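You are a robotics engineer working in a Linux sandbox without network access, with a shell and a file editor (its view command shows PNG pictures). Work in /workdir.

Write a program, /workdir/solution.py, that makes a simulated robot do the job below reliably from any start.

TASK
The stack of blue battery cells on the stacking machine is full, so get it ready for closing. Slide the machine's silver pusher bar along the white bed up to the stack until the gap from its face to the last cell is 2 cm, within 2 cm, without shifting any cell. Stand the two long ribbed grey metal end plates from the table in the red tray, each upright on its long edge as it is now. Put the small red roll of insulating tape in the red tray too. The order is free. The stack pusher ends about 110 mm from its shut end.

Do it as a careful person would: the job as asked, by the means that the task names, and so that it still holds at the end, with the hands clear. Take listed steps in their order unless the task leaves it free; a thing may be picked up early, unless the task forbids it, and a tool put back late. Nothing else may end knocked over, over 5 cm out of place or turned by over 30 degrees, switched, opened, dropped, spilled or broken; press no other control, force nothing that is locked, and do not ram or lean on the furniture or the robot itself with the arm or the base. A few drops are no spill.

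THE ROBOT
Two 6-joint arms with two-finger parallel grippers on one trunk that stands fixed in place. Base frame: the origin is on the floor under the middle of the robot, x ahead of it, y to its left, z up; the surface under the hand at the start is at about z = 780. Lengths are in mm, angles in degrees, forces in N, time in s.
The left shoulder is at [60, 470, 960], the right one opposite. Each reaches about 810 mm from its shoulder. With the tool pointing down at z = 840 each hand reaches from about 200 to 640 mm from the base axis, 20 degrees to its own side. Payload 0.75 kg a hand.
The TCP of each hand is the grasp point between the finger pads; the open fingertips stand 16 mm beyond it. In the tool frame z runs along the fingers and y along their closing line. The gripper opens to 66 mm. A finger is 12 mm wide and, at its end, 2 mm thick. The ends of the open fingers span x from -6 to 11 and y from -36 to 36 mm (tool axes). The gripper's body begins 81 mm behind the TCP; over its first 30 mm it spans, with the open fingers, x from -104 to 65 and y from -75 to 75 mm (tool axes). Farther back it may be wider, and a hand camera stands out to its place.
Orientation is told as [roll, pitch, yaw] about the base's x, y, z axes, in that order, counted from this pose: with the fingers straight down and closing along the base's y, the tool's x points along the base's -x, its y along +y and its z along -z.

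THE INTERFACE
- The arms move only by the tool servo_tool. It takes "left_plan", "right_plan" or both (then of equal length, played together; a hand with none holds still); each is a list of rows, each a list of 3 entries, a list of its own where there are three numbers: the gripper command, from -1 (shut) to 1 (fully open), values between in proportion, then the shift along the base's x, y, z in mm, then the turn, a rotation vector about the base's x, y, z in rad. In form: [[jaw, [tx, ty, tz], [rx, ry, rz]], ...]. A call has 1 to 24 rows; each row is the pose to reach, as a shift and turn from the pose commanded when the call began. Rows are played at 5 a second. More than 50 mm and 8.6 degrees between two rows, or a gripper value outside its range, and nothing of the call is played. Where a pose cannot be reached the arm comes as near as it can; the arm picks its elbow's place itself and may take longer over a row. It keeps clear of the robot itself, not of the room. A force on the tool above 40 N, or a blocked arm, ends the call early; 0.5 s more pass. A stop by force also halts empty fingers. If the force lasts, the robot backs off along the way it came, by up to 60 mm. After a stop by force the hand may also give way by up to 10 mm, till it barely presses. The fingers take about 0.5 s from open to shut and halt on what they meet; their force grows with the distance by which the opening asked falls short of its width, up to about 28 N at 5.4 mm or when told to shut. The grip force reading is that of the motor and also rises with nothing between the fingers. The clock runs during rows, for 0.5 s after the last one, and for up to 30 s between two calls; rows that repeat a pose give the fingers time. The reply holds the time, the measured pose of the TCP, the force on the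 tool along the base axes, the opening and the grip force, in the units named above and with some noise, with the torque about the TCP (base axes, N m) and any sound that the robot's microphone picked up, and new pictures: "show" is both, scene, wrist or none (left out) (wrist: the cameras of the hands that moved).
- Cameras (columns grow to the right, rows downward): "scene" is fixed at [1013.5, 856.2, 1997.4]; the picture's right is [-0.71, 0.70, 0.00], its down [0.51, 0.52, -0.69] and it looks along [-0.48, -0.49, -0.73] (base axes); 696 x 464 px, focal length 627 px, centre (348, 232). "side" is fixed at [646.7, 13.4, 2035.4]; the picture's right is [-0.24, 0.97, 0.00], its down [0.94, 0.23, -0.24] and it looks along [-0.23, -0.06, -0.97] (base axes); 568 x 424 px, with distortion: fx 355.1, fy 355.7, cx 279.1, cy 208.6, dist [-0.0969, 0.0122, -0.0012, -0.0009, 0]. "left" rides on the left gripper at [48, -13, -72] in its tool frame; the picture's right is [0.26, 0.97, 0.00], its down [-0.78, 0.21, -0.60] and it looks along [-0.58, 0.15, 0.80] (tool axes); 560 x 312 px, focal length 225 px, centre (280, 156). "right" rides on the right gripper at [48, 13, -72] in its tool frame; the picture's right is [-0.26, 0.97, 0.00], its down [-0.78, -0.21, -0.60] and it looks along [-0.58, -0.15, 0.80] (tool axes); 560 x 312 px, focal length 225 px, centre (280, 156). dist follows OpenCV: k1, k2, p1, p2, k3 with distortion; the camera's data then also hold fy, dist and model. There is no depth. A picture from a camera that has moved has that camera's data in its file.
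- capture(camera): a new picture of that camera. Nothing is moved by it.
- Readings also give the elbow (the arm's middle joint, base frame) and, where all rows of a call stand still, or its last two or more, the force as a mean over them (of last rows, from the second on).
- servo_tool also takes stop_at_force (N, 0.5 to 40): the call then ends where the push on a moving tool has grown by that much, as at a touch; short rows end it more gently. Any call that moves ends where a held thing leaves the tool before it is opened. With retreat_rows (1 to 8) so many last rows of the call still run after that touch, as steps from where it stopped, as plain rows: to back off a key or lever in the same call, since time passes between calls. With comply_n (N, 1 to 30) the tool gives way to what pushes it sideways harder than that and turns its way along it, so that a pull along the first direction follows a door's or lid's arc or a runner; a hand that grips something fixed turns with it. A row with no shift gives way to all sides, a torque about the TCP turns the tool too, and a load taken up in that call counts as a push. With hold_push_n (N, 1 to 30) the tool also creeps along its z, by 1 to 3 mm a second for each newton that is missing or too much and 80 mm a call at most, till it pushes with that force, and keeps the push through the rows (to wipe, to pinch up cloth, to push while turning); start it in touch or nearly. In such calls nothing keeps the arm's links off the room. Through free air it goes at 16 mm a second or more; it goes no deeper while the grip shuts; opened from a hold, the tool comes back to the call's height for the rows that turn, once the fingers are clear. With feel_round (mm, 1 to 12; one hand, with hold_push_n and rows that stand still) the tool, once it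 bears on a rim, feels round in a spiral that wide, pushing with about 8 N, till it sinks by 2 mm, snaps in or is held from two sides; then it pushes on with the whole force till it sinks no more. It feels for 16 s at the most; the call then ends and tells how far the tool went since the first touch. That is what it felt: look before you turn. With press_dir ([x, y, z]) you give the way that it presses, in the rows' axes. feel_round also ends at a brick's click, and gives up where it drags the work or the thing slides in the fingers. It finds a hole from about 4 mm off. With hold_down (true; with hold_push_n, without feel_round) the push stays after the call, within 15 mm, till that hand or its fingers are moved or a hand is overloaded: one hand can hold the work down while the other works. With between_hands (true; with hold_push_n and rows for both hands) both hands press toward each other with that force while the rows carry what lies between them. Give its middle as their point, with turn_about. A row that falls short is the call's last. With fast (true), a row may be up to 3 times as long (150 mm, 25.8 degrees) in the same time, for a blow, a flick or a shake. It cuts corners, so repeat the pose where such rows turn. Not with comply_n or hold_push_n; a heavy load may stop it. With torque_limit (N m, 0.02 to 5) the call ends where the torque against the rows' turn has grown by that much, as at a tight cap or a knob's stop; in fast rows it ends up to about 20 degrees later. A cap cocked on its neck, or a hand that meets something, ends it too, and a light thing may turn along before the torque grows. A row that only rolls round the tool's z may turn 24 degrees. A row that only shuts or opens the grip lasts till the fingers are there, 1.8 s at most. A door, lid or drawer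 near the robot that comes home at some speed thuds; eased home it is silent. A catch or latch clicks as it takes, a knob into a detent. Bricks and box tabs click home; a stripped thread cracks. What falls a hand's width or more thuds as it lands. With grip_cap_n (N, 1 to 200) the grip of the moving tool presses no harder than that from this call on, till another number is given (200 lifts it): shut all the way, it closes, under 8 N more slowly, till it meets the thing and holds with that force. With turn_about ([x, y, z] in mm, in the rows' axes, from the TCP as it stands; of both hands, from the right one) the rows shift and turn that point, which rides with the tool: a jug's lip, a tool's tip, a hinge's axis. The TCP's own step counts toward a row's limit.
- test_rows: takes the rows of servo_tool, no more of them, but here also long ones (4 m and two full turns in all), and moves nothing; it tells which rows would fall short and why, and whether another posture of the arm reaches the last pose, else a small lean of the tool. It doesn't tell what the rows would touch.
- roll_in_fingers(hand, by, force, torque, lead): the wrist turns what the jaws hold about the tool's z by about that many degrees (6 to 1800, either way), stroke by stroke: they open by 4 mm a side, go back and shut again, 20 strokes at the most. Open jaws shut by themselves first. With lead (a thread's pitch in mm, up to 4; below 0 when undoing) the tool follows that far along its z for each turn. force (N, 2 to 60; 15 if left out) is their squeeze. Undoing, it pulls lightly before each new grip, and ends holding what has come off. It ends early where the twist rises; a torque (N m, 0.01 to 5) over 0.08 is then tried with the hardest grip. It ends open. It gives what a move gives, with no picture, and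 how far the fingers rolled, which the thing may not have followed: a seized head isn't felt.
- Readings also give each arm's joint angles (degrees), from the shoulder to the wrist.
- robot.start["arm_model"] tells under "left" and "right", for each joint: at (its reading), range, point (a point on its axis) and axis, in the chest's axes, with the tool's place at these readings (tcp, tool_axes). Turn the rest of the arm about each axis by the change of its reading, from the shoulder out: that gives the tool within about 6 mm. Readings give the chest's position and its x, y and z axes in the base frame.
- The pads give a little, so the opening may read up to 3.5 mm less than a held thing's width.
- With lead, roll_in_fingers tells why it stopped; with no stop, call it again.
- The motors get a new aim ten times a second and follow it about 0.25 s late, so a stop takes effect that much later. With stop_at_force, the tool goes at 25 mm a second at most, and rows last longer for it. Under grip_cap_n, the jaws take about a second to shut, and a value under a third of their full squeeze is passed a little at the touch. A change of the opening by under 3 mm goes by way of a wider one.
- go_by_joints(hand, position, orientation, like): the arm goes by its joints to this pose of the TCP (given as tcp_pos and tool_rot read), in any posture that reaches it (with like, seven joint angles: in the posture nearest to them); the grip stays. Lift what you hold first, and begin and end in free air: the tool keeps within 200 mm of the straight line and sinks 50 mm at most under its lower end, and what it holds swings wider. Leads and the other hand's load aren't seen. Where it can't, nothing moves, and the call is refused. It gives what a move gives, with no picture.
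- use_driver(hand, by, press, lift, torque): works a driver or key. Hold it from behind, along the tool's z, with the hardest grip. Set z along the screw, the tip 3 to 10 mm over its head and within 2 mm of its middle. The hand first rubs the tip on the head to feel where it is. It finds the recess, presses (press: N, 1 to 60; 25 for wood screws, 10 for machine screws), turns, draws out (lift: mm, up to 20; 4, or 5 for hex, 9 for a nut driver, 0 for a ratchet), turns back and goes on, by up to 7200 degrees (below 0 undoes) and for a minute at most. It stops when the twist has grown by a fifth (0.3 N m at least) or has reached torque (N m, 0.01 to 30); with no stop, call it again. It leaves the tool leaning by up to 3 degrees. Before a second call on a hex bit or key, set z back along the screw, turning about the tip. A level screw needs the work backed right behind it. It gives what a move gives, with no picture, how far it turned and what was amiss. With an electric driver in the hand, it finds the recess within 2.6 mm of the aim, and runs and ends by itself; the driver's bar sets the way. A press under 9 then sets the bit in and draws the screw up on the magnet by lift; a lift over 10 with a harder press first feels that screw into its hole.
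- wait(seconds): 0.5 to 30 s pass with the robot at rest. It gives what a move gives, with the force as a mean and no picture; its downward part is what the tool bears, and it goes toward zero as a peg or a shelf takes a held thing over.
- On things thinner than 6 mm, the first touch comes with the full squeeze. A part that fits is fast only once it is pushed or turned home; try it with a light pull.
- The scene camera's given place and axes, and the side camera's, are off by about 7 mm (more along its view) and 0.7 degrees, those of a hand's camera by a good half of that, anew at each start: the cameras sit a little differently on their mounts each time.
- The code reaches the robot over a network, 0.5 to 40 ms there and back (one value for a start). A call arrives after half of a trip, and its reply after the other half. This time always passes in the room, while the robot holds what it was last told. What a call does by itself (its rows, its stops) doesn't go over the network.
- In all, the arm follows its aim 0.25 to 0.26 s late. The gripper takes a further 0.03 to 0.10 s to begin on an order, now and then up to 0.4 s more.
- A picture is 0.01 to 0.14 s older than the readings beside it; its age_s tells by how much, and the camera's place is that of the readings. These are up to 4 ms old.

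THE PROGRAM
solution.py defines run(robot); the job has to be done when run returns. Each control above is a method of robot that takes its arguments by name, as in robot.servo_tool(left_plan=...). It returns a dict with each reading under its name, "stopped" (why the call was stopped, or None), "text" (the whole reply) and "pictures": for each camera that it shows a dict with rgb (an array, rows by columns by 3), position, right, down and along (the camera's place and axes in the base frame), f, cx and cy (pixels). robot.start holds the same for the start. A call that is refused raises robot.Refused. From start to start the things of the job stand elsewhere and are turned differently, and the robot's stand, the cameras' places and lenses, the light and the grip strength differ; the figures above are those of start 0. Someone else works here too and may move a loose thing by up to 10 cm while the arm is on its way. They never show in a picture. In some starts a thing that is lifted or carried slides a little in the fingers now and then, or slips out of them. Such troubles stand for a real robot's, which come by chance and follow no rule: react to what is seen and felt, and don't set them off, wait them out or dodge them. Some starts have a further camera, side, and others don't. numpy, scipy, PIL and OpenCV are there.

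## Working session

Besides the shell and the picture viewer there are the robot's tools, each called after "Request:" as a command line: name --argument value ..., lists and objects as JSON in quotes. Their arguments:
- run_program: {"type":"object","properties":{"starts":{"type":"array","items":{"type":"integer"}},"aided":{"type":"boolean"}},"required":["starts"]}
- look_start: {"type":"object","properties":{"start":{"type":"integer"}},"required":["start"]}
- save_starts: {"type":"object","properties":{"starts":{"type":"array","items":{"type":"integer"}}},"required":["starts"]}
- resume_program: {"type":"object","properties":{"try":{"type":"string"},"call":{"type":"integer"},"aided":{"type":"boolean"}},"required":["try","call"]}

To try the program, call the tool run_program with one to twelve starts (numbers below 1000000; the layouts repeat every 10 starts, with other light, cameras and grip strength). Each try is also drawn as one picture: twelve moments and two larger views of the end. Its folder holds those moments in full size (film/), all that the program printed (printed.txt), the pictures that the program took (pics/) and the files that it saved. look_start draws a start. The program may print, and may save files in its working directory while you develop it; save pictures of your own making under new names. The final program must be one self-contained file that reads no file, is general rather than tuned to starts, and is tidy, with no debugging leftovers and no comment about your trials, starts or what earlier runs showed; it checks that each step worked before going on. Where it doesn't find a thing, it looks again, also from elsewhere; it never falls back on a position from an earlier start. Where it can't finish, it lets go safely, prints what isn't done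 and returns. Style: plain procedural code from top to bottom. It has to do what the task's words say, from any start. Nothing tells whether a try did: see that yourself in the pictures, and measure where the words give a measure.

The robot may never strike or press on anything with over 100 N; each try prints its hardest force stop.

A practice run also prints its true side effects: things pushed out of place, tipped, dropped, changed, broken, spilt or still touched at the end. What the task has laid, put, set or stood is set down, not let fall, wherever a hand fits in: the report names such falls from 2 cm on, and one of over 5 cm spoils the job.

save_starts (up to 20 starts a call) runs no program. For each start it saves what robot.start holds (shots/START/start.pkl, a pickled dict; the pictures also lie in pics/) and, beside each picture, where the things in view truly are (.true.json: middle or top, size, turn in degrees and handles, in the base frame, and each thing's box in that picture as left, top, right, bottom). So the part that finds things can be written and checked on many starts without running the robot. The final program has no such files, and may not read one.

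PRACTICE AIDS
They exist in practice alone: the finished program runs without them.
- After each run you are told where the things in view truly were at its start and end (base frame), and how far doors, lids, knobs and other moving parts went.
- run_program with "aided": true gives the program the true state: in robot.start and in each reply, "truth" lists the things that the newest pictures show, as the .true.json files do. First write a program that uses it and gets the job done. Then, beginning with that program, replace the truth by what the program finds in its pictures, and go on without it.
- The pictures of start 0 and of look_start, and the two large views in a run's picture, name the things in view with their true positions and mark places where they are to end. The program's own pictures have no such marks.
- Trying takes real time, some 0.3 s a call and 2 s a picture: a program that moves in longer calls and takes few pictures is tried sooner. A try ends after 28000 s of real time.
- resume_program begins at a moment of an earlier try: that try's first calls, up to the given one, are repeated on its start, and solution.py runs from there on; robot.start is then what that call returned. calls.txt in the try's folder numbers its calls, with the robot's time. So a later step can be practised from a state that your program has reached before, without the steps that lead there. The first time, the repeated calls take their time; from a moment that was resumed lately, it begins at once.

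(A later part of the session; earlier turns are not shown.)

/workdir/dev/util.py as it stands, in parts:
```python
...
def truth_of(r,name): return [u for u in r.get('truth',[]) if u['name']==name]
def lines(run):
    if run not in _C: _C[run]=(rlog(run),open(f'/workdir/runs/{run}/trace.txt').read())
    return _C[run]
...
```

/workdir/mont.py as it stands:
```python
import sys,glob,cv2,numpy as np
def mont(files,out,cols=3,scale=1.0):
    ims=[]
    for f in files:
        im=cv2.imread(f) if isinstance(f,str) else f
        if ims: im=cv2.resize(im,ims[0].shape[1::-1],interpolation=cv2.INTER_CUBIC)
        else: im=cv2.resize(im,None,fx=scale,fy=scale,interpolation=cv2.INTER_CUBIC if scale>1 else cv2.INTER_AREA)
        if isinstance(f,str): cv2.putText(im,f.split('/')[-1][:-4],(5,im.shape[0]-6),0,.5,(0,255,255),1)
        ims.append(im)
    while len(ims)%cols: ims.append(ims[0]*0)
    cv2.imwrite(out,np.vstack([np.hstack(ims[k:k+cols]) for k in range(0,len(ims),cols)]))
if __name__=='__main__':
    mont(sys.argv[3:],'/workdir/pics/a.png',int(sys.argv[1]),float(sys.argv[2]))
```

```bash
cd /workdir && python3 mont.py 2 1.4 runs/010_start28/pics/163_left.png runs/010_start28/pics/165_left.png runs/010_start28/pics/167_left.png runs/010_start28/pics/171_left.png; cd dev; python3 -c "
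from util import *
L,T=lines('010_start28'); print(truth_of(L[163],'ribbed end plate'), truth_of(L[0],'ribbed end plate'))"; sed -n '/^308 /,/^318 /p' ../runs/010_start28/trace.txt | cut -c1-120
```

```text
[{'name': 'ribbed end plate', 'centre': [319.0, 424.0, 793.0], 'size': [26.0, 300.0, 72.0], 'yaw': -171.0, 'tilt': 90, 'foot_top_z': [780.0, 806.0]}, {'name': 'ribbed end plate', 'centre': [383.0, 74.0, 820.0], 'size': [26.0, 300.0, 72.0], 'yaw': -63.0, 'tilt': 0, 'foot_top_z': [784.0, 856.0]}] [{'name': 'ribbed end plate', 'centre': [274.0, 424.0, 816.0], 'size': [26.0, 300.0, 72.0], 'yaw': 8.0, 'tilt': 0, 'foot_top_z': [780.0, 852.0]}, {'name': 'ribbed end plate', 'centre': [353.0, 400.0, 816.0], 'size': [26.0, 300.0, 72.0], 'yaw': 0.0, 'tilt': 0, 'foot_top_z': [780.0, 852.0]}]
308 l t396 d[-5 -12 0] p[684.7 228.4 949.2] r[6.8 -45.2 -4.4] F[-18  20  -2] o12.7
309 l t396 d[-5 -12 0] p[684.5 228 949.3] r[7.3 -45.1 -5.0] F[-18  27  -3] o13.1
310 l t397 d[-6 -12 0] p[682.7 221.8 949.3] r[7.4 -45.3 -5.6] F[12 12  3] o13.2
311 l t398 d[-6 -12 0] p[677.7 209.3 948.0] r[7.5 -45.4 -7.1] F[22  7  4] o12.7
312 l t399 d[-6 -12 0] p[677.7 208.4 948.0] r[7.5 -45.5 -7.0] F[-1 23  0] o12.7
313 l t400 d[5 0 0] p[677 202.8 948.2] r[7.2 -45.2 -7.2] F[-18  30   0] o12.7
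314 l t401 d[-7 -12 0] p[676.2 198.5 948.2] r[7.3 -45.2 -7.5] F[-9 30  0] o12.7
315 l t402 d[5 0 0] p[676.2 193.9 948.1] r[7.7 -45.2 -7.9] F[10 -7  3] o10.6 !stopped in row 1 (left hand): the force on
316 l t403 d[0 0 0] p[676.5 196.9 947.0] r[7.5 -44.8 -7.4] F[-10   8  -3] o11.7
317 l t404 d[0 0 0] p[676.5 196.7 947.1] r[7.5 -44.9 -7.5] F[ 7 -6  3] o15.9
318 l t406 d[-15 0 80.0] p[665.6 196 1006.5] r[8.5 -43.3 -8.1] F[-1  1 -9] o15.9[ WARN:0@0.023] global loadsave.cpp:275 findDecoder imread_('runs/010_start28/pics/165_left.png'): can't open/read file: check file path/integrity
Traceback (most recent call last):
  File "/workdir/mont.py", line 13, in <module>
    mont(sys.argv[3:],'/workdir/pics/a.png',int(sys.argv[1]),float(sys.argv[2]))
    ~~~~^^^^^^^^^^^^^^^^^^^^^^^^^^^^^^^^^^^^^^^^^^^^^^^^^^^^^^^^^^^^^^^^^^^^^^^^
  File "/workdir/mont.py", line 6, in mont
    if ims: im=cv2.resize(im,ims[0].shape[1::-1],interpolation=cv2.INTER_CUBIC)
               ~~~~~~~~~~^^^^^^^^^^^^^^^^^^^^^^^^^^^^^^^^^^^^^^^^^^^^^^^^^^^^^^
cv2.error: OpenCV(4.12.0) /io/opencv/modules/imgproc/src/resize.cpp:4208: error: (-215:Assertion failed) !ssize.empty() in function 'resize'
```

View /workdir/pics/a.png

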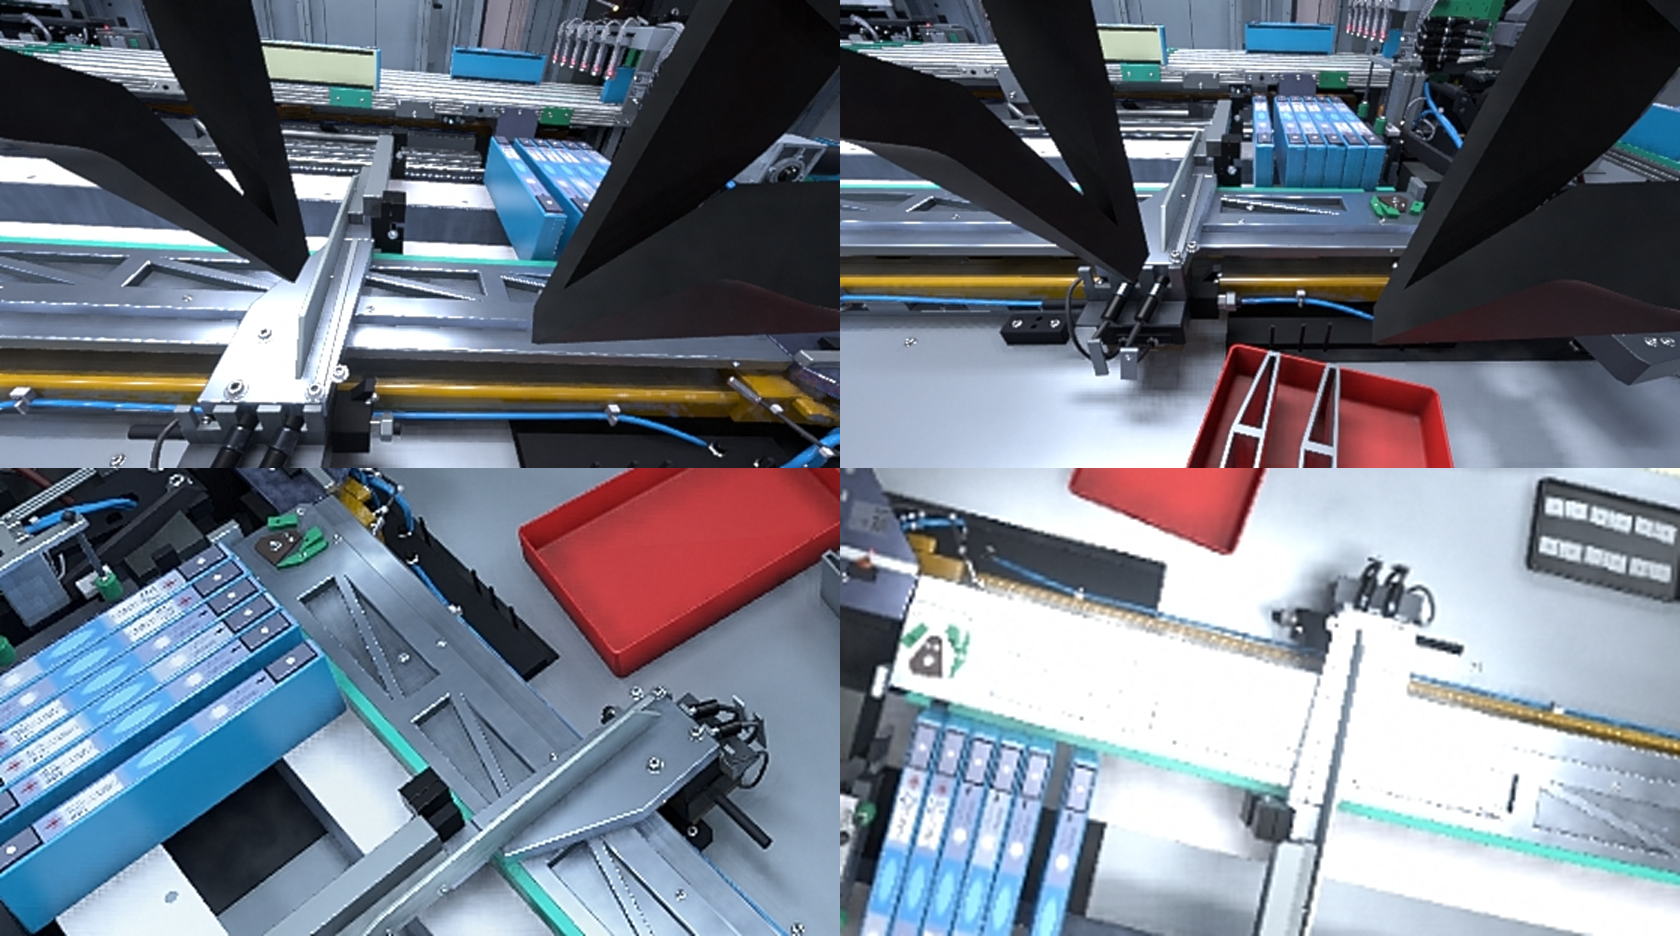

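```bash
cd /workdir && ls && ls dev runs | head -120 && cat build.sh && cat dev/p1_base.py
```

```text
build.sh
common.py
dev
mont.py
pics
runs
shots
solution.py
start0
dev:
brief.py
dbg.py
ed.py
fing.py
fits.pkl
lib0.py
mounts.npy
moved.py
mposes.npy
p1_base.py
p2_move.py
p3_job.py
p4_push.py
p5_run.py
sol.py
t1.py
t10.py
t11.py
t12.py
t13.py
t14.py
t15.py
t16.py
t17.py
t18.py
t19.py
t2.py
t20.py
t21.py
t3.py
t4.py
t5.py
t6.py
t7.py
t8.py
t9.py
util.py
v1.py

runs:
002_start0
003_start0
003_start2
003_start9
004_start0
004_start9
005_start1
005_start3
005_start4
006_start1
006_start5
007_start10
007_start2
007_start3
007_start6
007_start7
007_start8
008_start20
008_start21
008_start22
008_start23
008_start28
009_start21
009_start22
009_start24
009_start28
009_start29
009_start35
010_start28
010_start29
010_start46
010_start47
010_start53
010_start60
010_start71
010_start82
#!/bin/bash
# build.sh [final]
cd /workdir
cat dev/p[1-9]_*.py dev/dbg.py > dev/sol.py
if [ "$1" = final ]; then cat dev/p[1-9]_*.py | grep -v '#DBG' > solution.py; else cp dev/sol.py solution.py; fi
python3 -c "import ast;ast.parse(open('solution.py').read())" && wc -l solution.py
"""Puts the tape and both end plates in the red tray and slides the pusher up to the cell stack.

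Things are found by fitting their known outlines to the edges in a picture. Lengths are in mm,
angles in degrees, and poses are 4 x 4 matrices in the base frame. The frame of a thing lies in
the middle of its foot, with x along its length.
"""
import itertools

import cv2
import numpy as np
from scipy.spatial.transform import Rotation

# The robot.
TOOL_DOWN = np.diag([-1.0, 1.0, -1.0])
LEFT_SHOULDER = np.array([60, 470, 0])  # from the chest
UPPER_ARM, FOREARM, WRIST_TO_TCP = 306, 300, 200
FULL_OPENING = 66

# The things.
TABLE_Z = 780
TRAY_HALF = np.array([165, 100])
TRAY_HEIGHT, TRAY_WALL = 50, 4
PLATE_HALF = np.array([150, 13])
PLATE_HEIGHT = 72
TAPE_RADIUS, TAPE_CORE, TAPE_HEIGHT = 31, 21, 19
TAPE_LANE, FIRST_PLATE_LANE, LANE_WIDTH = -52, 10, 56

# The machine. The stack's frame lies at the foot of the last cell's face, the pusher's at its own.
BED_HEIGHT = 94
PUSHER_FIN = np.array([-294, 79, 82])
WANTED_GAP = 20
FIN_PLAY, LONGEST_STROKE = 3, 70


class Trouble(Exception):
    """A step did not work."""


# ---------------------------------------------------------------- geometry

def turn(*rotation_vector):
    return Rotation.from_rotvec(rotation_vector, degrees=True).as_matrix()


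def frame(position, axes):
    pose = np.eye(4)
    pose[:3, :3], pose[:3, 3] = axes, position
    return pose


def standing(x, y, z, yaw=0):
    return frame([x, y, z], turn(0, 0, yaw))


def tool_at(position, roll, pitch, yaw):
    axes = Rotation.from_euler("xyz", [roll, pitch, yaw], degrees=True).as_matrix()
    return frame(position, axes @ TOOL_DOWN)


def about(pivot, axes):
    return frame(pivot - axes @ pivot, axes)


def raised(pose, height):
    return standing(0, 0, height) @ pose


def apply(pose, points):
    return np.asarray(points, float) @ pose[:3, :3].T + pose[:3, 3]


def seen_from(pose, points):
    return (np.asarray(points, float) - pose[:3, 3]) @ pose[:3, :3]


def heading(vector):
    return np.degrees(np.arctan2(vector[1], vector[0]))


def wrap(angle, period=360):
    return (angle + period / 2) % period - period / 2


def tilt_of(pose):
    return np.degrees(np.arccos(np.clip(pose[2, 2], -1, 1)))


def apart(first, second):
    return np.linalg.norm(first[:2, 3] - second[:2, 3])


def box(xs, ys, zs):
    return np.array(list(itertools.product(xs, ys, zs)), float)


def block(half, bottom, top):
    return box((-half[0], half[0]), (-half[1], half[1]), (bottom, top))


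def ring(radius, z):
    angles = np.linspace(0, 2 * np.pi, 36, endpoint=False)
    return np.column_stack([radius * np.cos(angles), radius * np.sin(angles), np.full(36, z)])


PLATE_BODY = block(PLATE_HALF, 0, PLATE_HEIGHT)
TAPE_BODY = np.vstack([ring(TAPE_RADIUS, 0), ring(TAPE_RADIUS, TAPE_HEIGHT)])


# ---------------------------------------------------------------- outlines
# An outline gives, for each colour channel, short pieces of edge in the thing's frame as a camera
# at `eye` sees them. In the picture, the channel is stronger to the right of each piece.

def chain(corners, spacing):
    pieces = []
    for start, end in zip(corners[:-1], corners[1:]):
        count = max(1, round(np.linalg.norm(np.subtract(end, start)) / spacing))
        line = np.linspace(start, end, count + 1)
        pieces += zip(line[:-1], line[1:])
    return np.array(pieces)


def loop(corners, spacing):
    return chain([*corners, corners[0]], spacing)


def silhouette(corners, eye, spacing):
    flat = (corners - eye)[:, :2] / (eye[2] - corners[:, 2:])
    order = cv2.convexHull(flat.astype(np.float32), clockwise=True, returnPoints=False)
    return loop(corners[order.ravel()], spacing)


def tray_outline(eye):
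    return {"red": silhouette(block(TRAY_HALF, 3, TRAY_HEIGHT), eye, 8)}


def rim_outline(eye):
    return {"red": silhouette(block(TRAY_HALF, TRAY_HEIGHT, TRAY_HEIGHT), eye, 8)}


def tape_outline(eye):
    """The cardboard core of the tape, which also shows against the red tray."""
    return {"red": loop(ring(TAPE_CORE, TAPE_HEIGHT), 9)}


def whole_tape_outline(eye):
    return {"red": np.vstack([tape_outline(eye)["red"], silhouette(TAPE_BODY, eye, 9)])}


def plate_outline(eye):
    """The five dark pockets between the ribs of an upright end plate."""
    pockets = [(-147, -81.4, -6, 10), (-74.5, -28.5, 10, 10), (-23, 23, 10, 10),
               (28.5, 74.5, 10, 10), (81.4, 147, 10, -6)]
    z = PLATE_HEIGHT
    return {"light": np.vstack([loop([(x0, -10, z), (x1, -10, z), (x1, y1, z), (x0, y0, z)], 5)
                                for x0, x1, y0, y1 in pockets])}


def stack_outline(eye):
    """The free face of the last blue cell, the cells' ends, and the green strip along the bed."""
    return {"cyan": np.vstack([chain([(-100, 0, 0), (150, 0, 0), (150, 0, 95), (150, -130, 95)], 6),
                               chain([(-146, 0, 95), (-146, -130, 95)], 6),
                               chain([(-159, -130, 29), (-159, 50, 29)], 6)])}


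def pusher_outline(eye):
    """The pusher's black pad with its bright bolt, and the edge of the silver bar behind it."""
    bolt = apply(frame([-147, 19.5, 55], turn(0, -50, 0)), ring(6.8, 0)[::-3])
    return {"light": np.vstack([chain([(-146, 7.5, 30), (-146, 7.5, 46)], 2), loop(bolt, 4),
                                chain([(-141, 7.5, 70), (-141, 7.5, 94), (-117, 7.5, 94), (-117, 27, 94)], 4),
                                chain([(120, 32.5, 91), (-40, 32.5, 91)], 16)])}


def finger_outline(eye):
    """The ends of the fully open fingers, in the tool frame."""
    edge = np.array([[-15, 3.7, -20], [-2.3, 0.2, 15], [7.5, 0.2, 15], [7.5, 2, 15], [13.4, 15.5, -15]])
    edge[:, 1] += FULL_OPENING / 2
    return {"light": np.vstack([chain(edge * [1, -1, 1], 2), chain(edge[::-1], 2)])}


# ---------------------------------------------------------------- pictures

def make_view(picture):
    rgb = cv2.GaussianBlur(picture["rgb"].astype(np.float32), (0, 0), 0.6)
    redness = (rgb[..., 0] - rgb[..., 1]) / 150
    # Closing the slits between the blue cells leaves only the stack's outer edges.
    channels = {"light": 0.5 * np.log(rgb.mean(2) + 15), "red": redness,
                "cyan": cv2.morphologyEx(-redness, cv2.MORPH_CLOSE, np.ones((1, 17)))}
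    axes = np.column_stack([picture["right"], picture["down"], picture["along"]])
    return dict(picture, channels=channels, pose=frame(picture["position"], axes))


def project(view, points):
    local = seen_from(view["pose"], points)
    depth = np.maximum(local[..., 2], 1.0)
    x, y = local[..., 0] / depth, local[..., 1] / depth
    if view.get("dist") is not None:
        k1, k2, p1, p2, k3 = view["dist"]
        rr = x * x + y * y
        gain = 1 + rr * (k1 + rr * (k2 + rr * k3))
        x, y = (x * gain + 2 * p1 * x * y + p2 * (rr + 2 * x * x),
                y * gain + 2 * p2 * x * y + p1 * (rr + 2 * y * y))
    pixels = np.stack([view["cx"] + view["f"] * x, view["cy"] + view.get("fy", view["f"]) * y], -1)
    return np.clip(pixels - 0.5, -9999, 9999)


def sample(view, channel, pixels):
    return cv2.remap(view["channels"][channel], pixels.astype(np.float32), None, cv2.INTER_LINEAR,
                     borderValue=np.nan)


def blank_out(view, corners):
    """Marks the part of the picture that a convex body covers as unseen."""
    covered = np.zeros(view["rgb"].shape[:2], np.uint8)
    cv2.fillConvexPoly(covered, cv2.convexHull(project(view, corners).round().astype(np.int32)), 1)
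    for image in view["channels"].values():
        image[covered > 0] = np.nan


def search(view, outline, centre, reach, yaws, cell, count=1):
    """Tries an outline all over a level area. Gives the best places as rows of x, y, z, yaw, score."""
    eye, centre = view["pose"][:3, 3], np.asarray(centre, float)
    poses = [standing(*centre, yaw) for yaw in yaws]
    shapes = [{channel: apply(pose, edges) for channel, edges in outline(seen_from(pose, eye)).items()}
              for pose in poses]
    level = max(edges[..., 2].max() for edges in shapes[0].values())
    for shape in shapes:
        for channel, edges in shape.items():
            on_level = eye + (edges - eye) * (level - eye[2]) / (edges[..., 2:] - eye[2])
            shape[channel] = (on_level - centre)[..., :2] / cell
    rim = 2 + int(max(abs(edges).max() for shape in shapes for edges in shape.values()))
    nx, ny = (np.broadcast_to(reach, 2) / cell).astype(int)
    x, y = np.mgrid[-nx - rim:nx + rim + 1, -ny - rim:ny + rim + 1] * cell
    pixels = project(view, np.dstack([centre[0] + x, centre[1] + y, np.full(x.shape, level)]))
    scores = np.zeros((len(yaws), 2 * nx + 1, 2 * ny + 1), np.float32)
    for channel in shapes[0]:
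        slope = np.nan_to_num(np.gradient(cv2.GaussianBlur(sample(view, channel, pixels), (3, 3), 0.6)))
        slope /= np.hypot(np.hypot(*slope), 0.03)
        for score, shape in zip(scores, shapes):
            along = shape[channel][:, 1] - shape[channel][:, 0]
            normals = along[:, ::-1] * [1, -1] / (np.linalg.norm(along, axis=1, keepdims=True) + 1e-9)
            normals /= len(normals) * len(shape)
            for (i, j), (a, b) in zip(shape[channel].mean(1).round().astype(int) + rim, normals.tolist()):
                window = slope[:, i:i + 2 * nx + 1, j:j + 2 * ny + 1]
                score += a * window[0] + b * window[1]
    best, found = scores.max(0), []
    for _ in range(count):
        i, j = np.unravel_index(best.argmax(), best.shape)
        found.append([centre[0] + (i - nx) * cell, centre[1] + (j - ny) * cell, centre[2],
                      yaws[scores[:, i, j].argmax()], best[i, j]])
        cv2.circle(best, (int(j), int(i)), int(15 / cell), -1, -1)
    return np.array(found)


def sweep(view, outline, pose, shifts):
    """Tries an outline at shifts from a pose, in that pose's axes. Gives the best shift and its score."""
    (channel, edges), = outline(None).items()
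    ends = project(view, apply(pose, edges + shifts[:, None, None]))
    along = ends[:, :, 1] - ends[:, :, 0]
    across = 2.5 * along[..., ::-1] * [-1, 1] / (np.linalg.norm(along, axis=2, keepdims=True) + 1e-9)
    rise = sample(view, channel, ends.mean(2) + across) - sample(view, channel, ends.mean(2) - across)
    scores = np.clip(np.nan_to_num(rise) / 0.3, -1, 1).mean(1)
    return shifts[scores.argmax()], scores.max()


def find_edges(view, channel, edges, reach):
    """Looks across each piece of edge. Gives the pixel found, the normal, the contrast and if it shows."""
    ends, middle = project(view, edges), project(view, edges.mean(1))
    along = ends[:, 1] - ends[:, 0]
    normals = along[:, ::-1] * [-1, 1] / (np.linalg.norm(along, axis=1, keepdims=True) + 1e-9)
    steps = np.arange(-reach - 1, reach + 1.1, 0.25)
    profile = sample(view, channel, middle[:, None] + steps[:, None] * normals[:, None])
    rise = np.nan_to_num(profile[:, 8:] - profile[:, :-8])
    best = (rise * (1 - 0.5 * (steps[4:-4] / max(reach, 5)) ** 2)).argmax(1)
    return (middle + steps[best + 4, None] * normals, normals, rise.max(1),
            np.isfinite(profile[:, len(steps) // 2]))


def fit(view, outline, place, start, mean, spread, reaches):
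    """Adjusts the values, kept near their mean, till the outline at place(values) lies on the edges.

    One more value stands for the pixels by which blur displaces all edges. Gives the values,
    the share of the shown outline that matches, and the share that shows.
    """
    values, mean = np.append(start, 0.0), np.append(mean, 0)
    prior = np.diag(1 / np.square([*spread, 0.5]))
    for reach in reaches:
        pose = place(values[:-1])
        shape = outline(seen_from(pose, view["pose"][:3, 3]))
        points = np.vstack(list(shape.values())).mean(1)
        measured = [find_edges(view, channel, apply(pose, edges), reach) for channel, edges in shape.items()]
        found, normals, contrast, shown = map(np.concatenate, zip(*measured))
        clear = contrast > 0.045
        for _ in range(3):
            nudged = np.vstack([values, values + 0.01 * np.eye(len(values))])
            pixels = project(view, [apply(place(each[:-1]), points) for each in nudged])
            misses = ((pixels - found) * normals).sum(2) + nudged[:, -1:]
            slopes = (misses[1:] - misses[0]) / 0.01
            weighted = slopes * clear / (1 + (3 * misses[0] / reach) ** 2) ** 2 / (reach / 2) ** 2
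            values -= np.linalg.solve(weighted @ slopes.T + prior,
                                      weighted @ misses[0] + prior @ (values - mean))
    matches = clear & shown & (abs(misses[0]) < 1.3)
    dbg_fit(view, found, matches, shown); dbg_fit.bias = values[-1]  #DBG
    return values[:-1], matches.sum() / max(shown.sum(), 1), shown.mean()
```

```bash
cd /workdir && cat dev/p2_move.py
```

```text
# ---------------------------------------------------------------- moving

def new_arm(robot, hand):
    """What is known of an arm. `skew` turns the read tool to the true one; `mount` shifts its camera."""
    side = 1 if hand == "left" else -1
    arm = {"robot": robot, "hand": hand, "side": side, "reply": robot.start, "opening": FULL_OPENING,
           "shoulder": robot.start["chest position"] + LEFT_SHOULDER * [1, side, 1],
           "skew": np.zeros(3), "mount": None, "scene_offset": None, "table": None, "load": None}
    arm["aim"] = read_pose(arm)
    return arm


def reading(arm, name):
    return arm["reply"][f"{arm['hand']}_{name}"]


def read_pose(arm):
    return tool_at(reading(arm, "tcp_pos"), *reading(arm, "tool_rot"))


def wrist_axes(arm, pose):
    """Axes that follow the wrist, but not the turning of its last joint."""
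    wrist = apply(pose, [0, 0, -WRIST_TO_TCP]) - arm["shoulder"]
    x = np.cross([-wrist[1], wrist[0], 0], pose[:3, 2])
    x /= np.linalg.norm(x)
    return np.column_stack([x, np.cross(pose[:3, 2], x), pose[:3, 2]])


def true_pose(arm):
    pose = read_pose(arm)
    return about(pose[:3, 3], turn(*wrist_axes(arm, pose) @ arm["skew"])) @ pose


def as_read(arm, pose):
    return about(pose[:3, 3], turn(*-wrist_axes(arm, pose) @ arm["skew"])) @ pose


def bearing(arm, point):
    return heading(point - arm["shoulder"])


def tool_angles(arm, pose):
    """Roll, pitch and yaw, with the yaw counted the way that the last joint can turn."""
    roll, pitch, yaw = Rotation.from_matrix(pose[:3, :3] @ TOOL_DOWN).as_euler("xyz", degrees=True)
    ahead = bearing(arm, pose[:3, 3])
    return np.array([roll, pitch, ahead + wrap(yaw - ahead)])


def reachable(arm, pose, spare=0):
    pose = as_read(arm, pose)
    wrist = apply(pose, [0, 0, -WRIST_TO_TCP]) - arm["shoulder"]
    span, outward = np.linalg.norm(wrist), np.linalg.norm(wrist[:2])
    if outward < 150 or span > UPPER_ARM + FOREARM - 10 - spare:
        return False
    droop = np.arccos((FOREARM ** 2 + span ** 2 - UPPER_ARM ** 2) / (2 * FOREARM * span))
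    rise = np.arctan2(wrist[2], outward) - droop
    forearm = np.append(np.cos(rise) * wrist[:2] / outward, np.sin(rise))
    bend = np.degrees(np.arccos(forearm @ pose[:3, 2]))
    return 15 < bend < 121 and abs(tool_angles(arm, pose)[2] - heading(wrist)) < 155


def play(arm, aim, speed=1.0, **options):
    """Sends the hand straight to a pose as the motors read it. Tells whether nothing stopped it."""
    start, end = (np.append(pose[:3, 3], tool_angles(arm, pose)) for pose in (arm["aim"], aim))
    length = max(np.linalg.norm((end - start)[:3]) / 40, np.linalg.norm((end - start)[3:]) / 7)
    line = np.linspace(start, end, max(1, int(np.ceil(length / speed))) + 1)[1:]
    jaw = 2 * arm["opening"] / FULL_OPENING - 1
    for part in np.array_split(line, (len(line) + 23) // 24):
        poses = [tool_at(row[:3], *row[3:]) for row in part]
        rows = [[jaw, (pose - arm["aim"])[:3, 3].tolist(),
                 Rotation.from_matrix(pose[:3, :3] @ arm["aim"][:3, :3].T).as_rotvec().tolist()]
                for pose in poses]
        arm["reply"] = arm["robot"].servo_tool(**{arm["hand"] + "_plan": rows}, **options)
        if arm["reply"]["stopped"] or "out of reach" in arm["reply"]["text"]:
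            arm["aim"] = read_pose(arm)
            return False
        arm["aim"] = poses[-1]
    return True


def send(arm, aim, speed):
    if not play(arm, aim, speed):
        raise Trouble(f"the {arm['hand']} arm was stopped: {arm['reply']['stopped'] or 'out of reach'}")


def move(arm, pose, speed=1.0):
    send(arm, as_read(arm, pose), speed)


def set_jaws(arm, opening, **options):
    """Moves the fingers alone. Gives the opening that they come to."""
    arm["opening"] = opening
    play(arm, arm["aim"], **options)
    return reading(arm, "opening")


def travel(arm, pose):
    """Takes the empty hand to a pose by a way that passes over the things on the table."""
    safe_z = TABLE_Z + PLATE_HEIGHT + 70
    here = true_pose(arm)
    if here[2, 3] < safe_z - 15:
        move(arm, raised(here, safe_z - here[2, 3]), 0.6)
    arm["opening"] = FULL_OPENING
    move(arm, raised(pose, max(0, safe_z - pose[2, 3])))
    if pose[2, 3] < safe_z:
        move(arm, pose)


def lead(arm):
    """How far the hand's aim is ahead of the hand."""
    return (arm["aim"] - read_pose(arm))[:3, 3]


def creep(arm, pose, stride=12):
    """Goes up or down to a pose in strides, each making up for what the soft joints fell short by.

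    On the way down it ends, and eases off, where the hand bears on something. Gives how far above
    the pose it ended.
    """
    goal, start_z = as_read(arm, pose), read_pose(arm)[2, 3]
    way, free_lead = goal[2, 3] - start_z, lead(arm)
    for rest in (*np.linspace(way, 0, int(abs(way) / stride) + 2)[1:], 0, 0, 0):
        bearing_on = way < 0 and reading(arm, "wrist_force")[2] > 18
        if bearing_on or abs((goal - read_pose(arm))[:3, 3]).max() < 1.2:
            break
        point = raised(goal, -rest)
        send(arm, standing(*np.clip(lead(arm), -12, [12, 12, 25])) @ point, 0.2)
        if abs((point - read_pose(arm))[2, 3]) < 2:
            free_lead = lead(arm)
    short = read_pose(arm)[2, 3] - goal[2, 3]
    if way < 0 and short > 2:
        send(arm, frame(read_pose(arm)[:3, 3] + free_lead, goal[:3, :3]), 0.2)
    return short


def park(arm):
    travel(arm, tool_at(arm["shoulder"] + [230, -40 * arm["side"], 140], 0, 0, 0))


# ---------------------------------------------------------------- looking

def calibrate_mount(arm):
    """Finds how the hand camera sits on its mount from where the open fingers show."""
    view, tool = make_view(arm["reply"]["pictures"][arm["hand"]]), read_pose(arm)
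    steps = np.arange(-13.5, 14, 1.5)
    start = -sweep(view, finger_outline, tool, box(steps, steps, steps))[0]
    mount, match, _ = fit(view, finger_outline, lambda shift: tool @ standing(*-shift),
                          start, np.zeros(3), [6, 6, 6], (3, 2))
    trace("mount", arm["hand"], mount, match)  #DBG
    if match > 0.7:
        arm["mount"] = mount


def hand_view(arm):
    """The newest picture of a hand camera, with its true place and without the fingers."""
    view, tool = make_view(arm["reply"]["pictures"][arm["hand"]]), true_pose(arm)
    view["pose"] = tool @ standing(*arm["mount"]) @ np.linalg.inv(read_pose(arm)) @ view["pose"]
    finger = np.vstack([box((-3, 8), (-0.5, 3), [16]), box((-22, 18), (1, 26), [-38])])
    knuckle = box((-22, 19), (18, 75), (-24, -38))
    for part, side in itertools.product((finger, knuckle), (-1, 1)):
        blank_out(view, apply(tool, (part + [0, reading(arm, "opening") / 2, 0]) * [1, side, 1]))
    return view


def look(arm):
    play(arm, arm["aim"], show="wrist")
    if arm["mount"] is None:
        calibrate_mount(arm)
    if arm["mount"] is None:
        raise Trouble(f"the {arm['hand']} camera does not show the fingers clearly")
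    return hand_view(arm)


def look_at(arm, point, distance, yaw):
    """A picture, from as steeply above as the arm can, with the point between the fingers, or None."""
    toward = np.array([-0.55, 0.15 * arm["side"], 0.82])
    for pitch in range(20, -41, -5):
        pose = tool_at(point, 0, pitch, yaw) @ standing(*-distance * toward)
        if reachable(arm, pose, 15):
            travel(arm, pose)
            return look(arm)
    return None


def refine(arm, view, outline, start, reaches):
    """Fits x, y, z and yaw of a level thing, and a rest of the hand's skew, to a hand picture."""
    pivot = true_pose(arm)[:3, 3]
    start = np.append(start[:4], [0, 0, 0])
    return fit(view, outline, lambda values: about(pivot, turn(*-values[4:])) @ standing(*values[:4]),
               start, start, (20, 20, 3, 10, 1, 1, 0.3), reaches)


def scene_view(robot):
    return make_view(robot.capture(camera="scene")["pictures"]["scene"])


def watch_tray(robot, world):
    """The tray's x, y, z and yaw as the scene camera has them now."""
    view, last = scene_view(robot), world["scene_tray"]
    view["channels"]["red"] = np.minimum(view["channels"]["red"], 0.35)
    if last is None:
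        found = search(view, tray_outline, [400, 0, TABLE_Z], (250, 600), np.arange(0, 180, 3), 5)[0]
    else:
        found = search(view, tray_outline, last[:3], 200, last[3] + np.arange(-90, 90, 3), 5)[0]
        unmoved = search(view, tray_outline, last[:3], 0, last[3:], 5)[0]
        trace("watch", found, unmoved)  #DBG
        if found[4] < max(unmoved[4] + 0.06, 0.35):
            return last
    if found[4] < 0.35:
        raise Trouble("the red tray is not in view")
    spread = [20, 20, 15 if last is None else 0.1, 5]
    world["scene_tray"] = fit(view, tray_outline, lambda values: standing(*values),
                              found[:4], found[:4], spread, (4, 2, 2))[0]
    trace("scene tray", world["scene_tray"], found[4])  #DBG
    return world["scene_tray"]


def calibrate_on_tray(arm, seen):
    """Takes the hand's skew and the scene camera's error from a hand picture of the tray, if it is clear."""
    view, pivot = hand_view(dict(arm, skew=np.zeros(3))), read_pose(arm)[:3, 3]
    middle, fits = [*seen[:2], TABLE_Z], []
    for skew in box((-5, -2.5, 0, 2.5, 5), (-5, -2.5, 0, 2.5, 5), [0]):
        skewed = dict(view, pose=about(pivot, turn(*skew)) @ view["pose"])
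        found = search(skewed, rim_outline, middle, 70, seen[3] + np.arange(-9, 10, 3), 6)[0]
        fits.append(fit(view, rim_outline, lambda each: about(pivot, turn(*-each[4:])) @ standing(*each[:4]),
                        [*found[:4], *skew], [*middle, seen[3], 0, 0, 0], [40, 40, 4, 0.7, 4, 4, 3],
                        (12, 8, 5, 3, 2, 2)))
    values, match, shown = max(fits, key=lambda each: each[1])
    trace("calibrate", arm["hand"], values, match, shown, sum(each[1] > match - 0.03 for each in fits))  #DBG
    if match < 0.87 or shown < 0.6:
        return False
    arm["skew"] = values[4:] @ wrist_axes(arm, read_pose(arm))
    arm["scene_offset"], arm["table"] = values[:4] - seen, values[2]
    return True


def survey_tray(arm, world):
    """Looks along the tray from above, or else from the arm's side. Gives its pose and the picture."""
    for share, distance in ((1, 240), (0, 240), (0.6, 270), (-0.3, 210), (1.3, 210)):
        seen = watch_tray(arm["robot"], world)
        middle = np.array([*seen[:2], TABLE_Z + TRAY_HEIGHT])
        ahead = bearing(arm, middle)
        if (look_at(arm, middle, distance, ahead + share * wrap(seen[3] - ahead, 180))
                and np.allclose(watch_tray(arm["robot"], world), seen, atol=2) and calibrate_on_tray(arm, seen)):
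            return tray_pose(arm, world), hand_view(arm)
    raise Trouble(f"the {arm['hand']} camera does not find the tray")


def tray_pose(arm, world):
    """The tray's pose now, turned so that its y points to the side that the left arm reaches best."""
    tray = standing(*watch_tray(arm["robot"], world) + arm["scene_offset"])
    if world["plate_side"] is None:
        world["plate_side"] = tray[:3, 1] * np.sign(seen_from(tray, LEFT_SHOULDER)[1])
    return tray if tray[:3, 1] @ world["plate_side"] > 0 else tray @ standing(0, 0, 0, 180)


def in_tray(tray, point):
    return (abs(seen_from(tray, point)[:2]) < TRAY_HALF).all()


def find_tape(arm, view, tray, near, reach):
    """The pose of the tape lying on the table or in the tray, or None."""
    for found in search(view, tape_outline, [*near[:2], arm["table"]], reach, [0], 2, 3):
        found[2] += TRAY_WALL * in_tray(tray, found[:3])
        values, match, shown = refine(arm, view, tape_outline, found, (6, 3, 2))
        trace("tape", found, values, match, shown)  #DBG
        if found[4] > 0.5 and match > 0.8 and shown > 0.5:
            return standing(*values[:3])
    return None


def find_plates(arm, view, near, reach, yaws=range(0, 360, 2), floor=0):
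    """The poses of the upright end plates in a hand picture, the clearest first."""
    fits = []
    for found in search(view, plate_outline, [*near[:2], arm["table"] + floor], reach, yaws, 2, 14):
        if found[4] > 0.2:
            values, match, shown = refine(arm, view, plate_outline, found, (3, 2, 2))
            if match > 0.72: trace("plate?", found, values, match, shown)  #DBG
            if match > 0.8 and shown > 0.5:
                fits.append((match * np.sqrt(shown), standing(*values[:4])))
    plates = []
    for _, plate in sorted(fits, key=lambda each: -each[0]):
        if all((abs(seen_from(other, plate[:3, 3])[:2]) > [290, 20]).any() for other in plates):
            plates.append(plate)
    return plates
```

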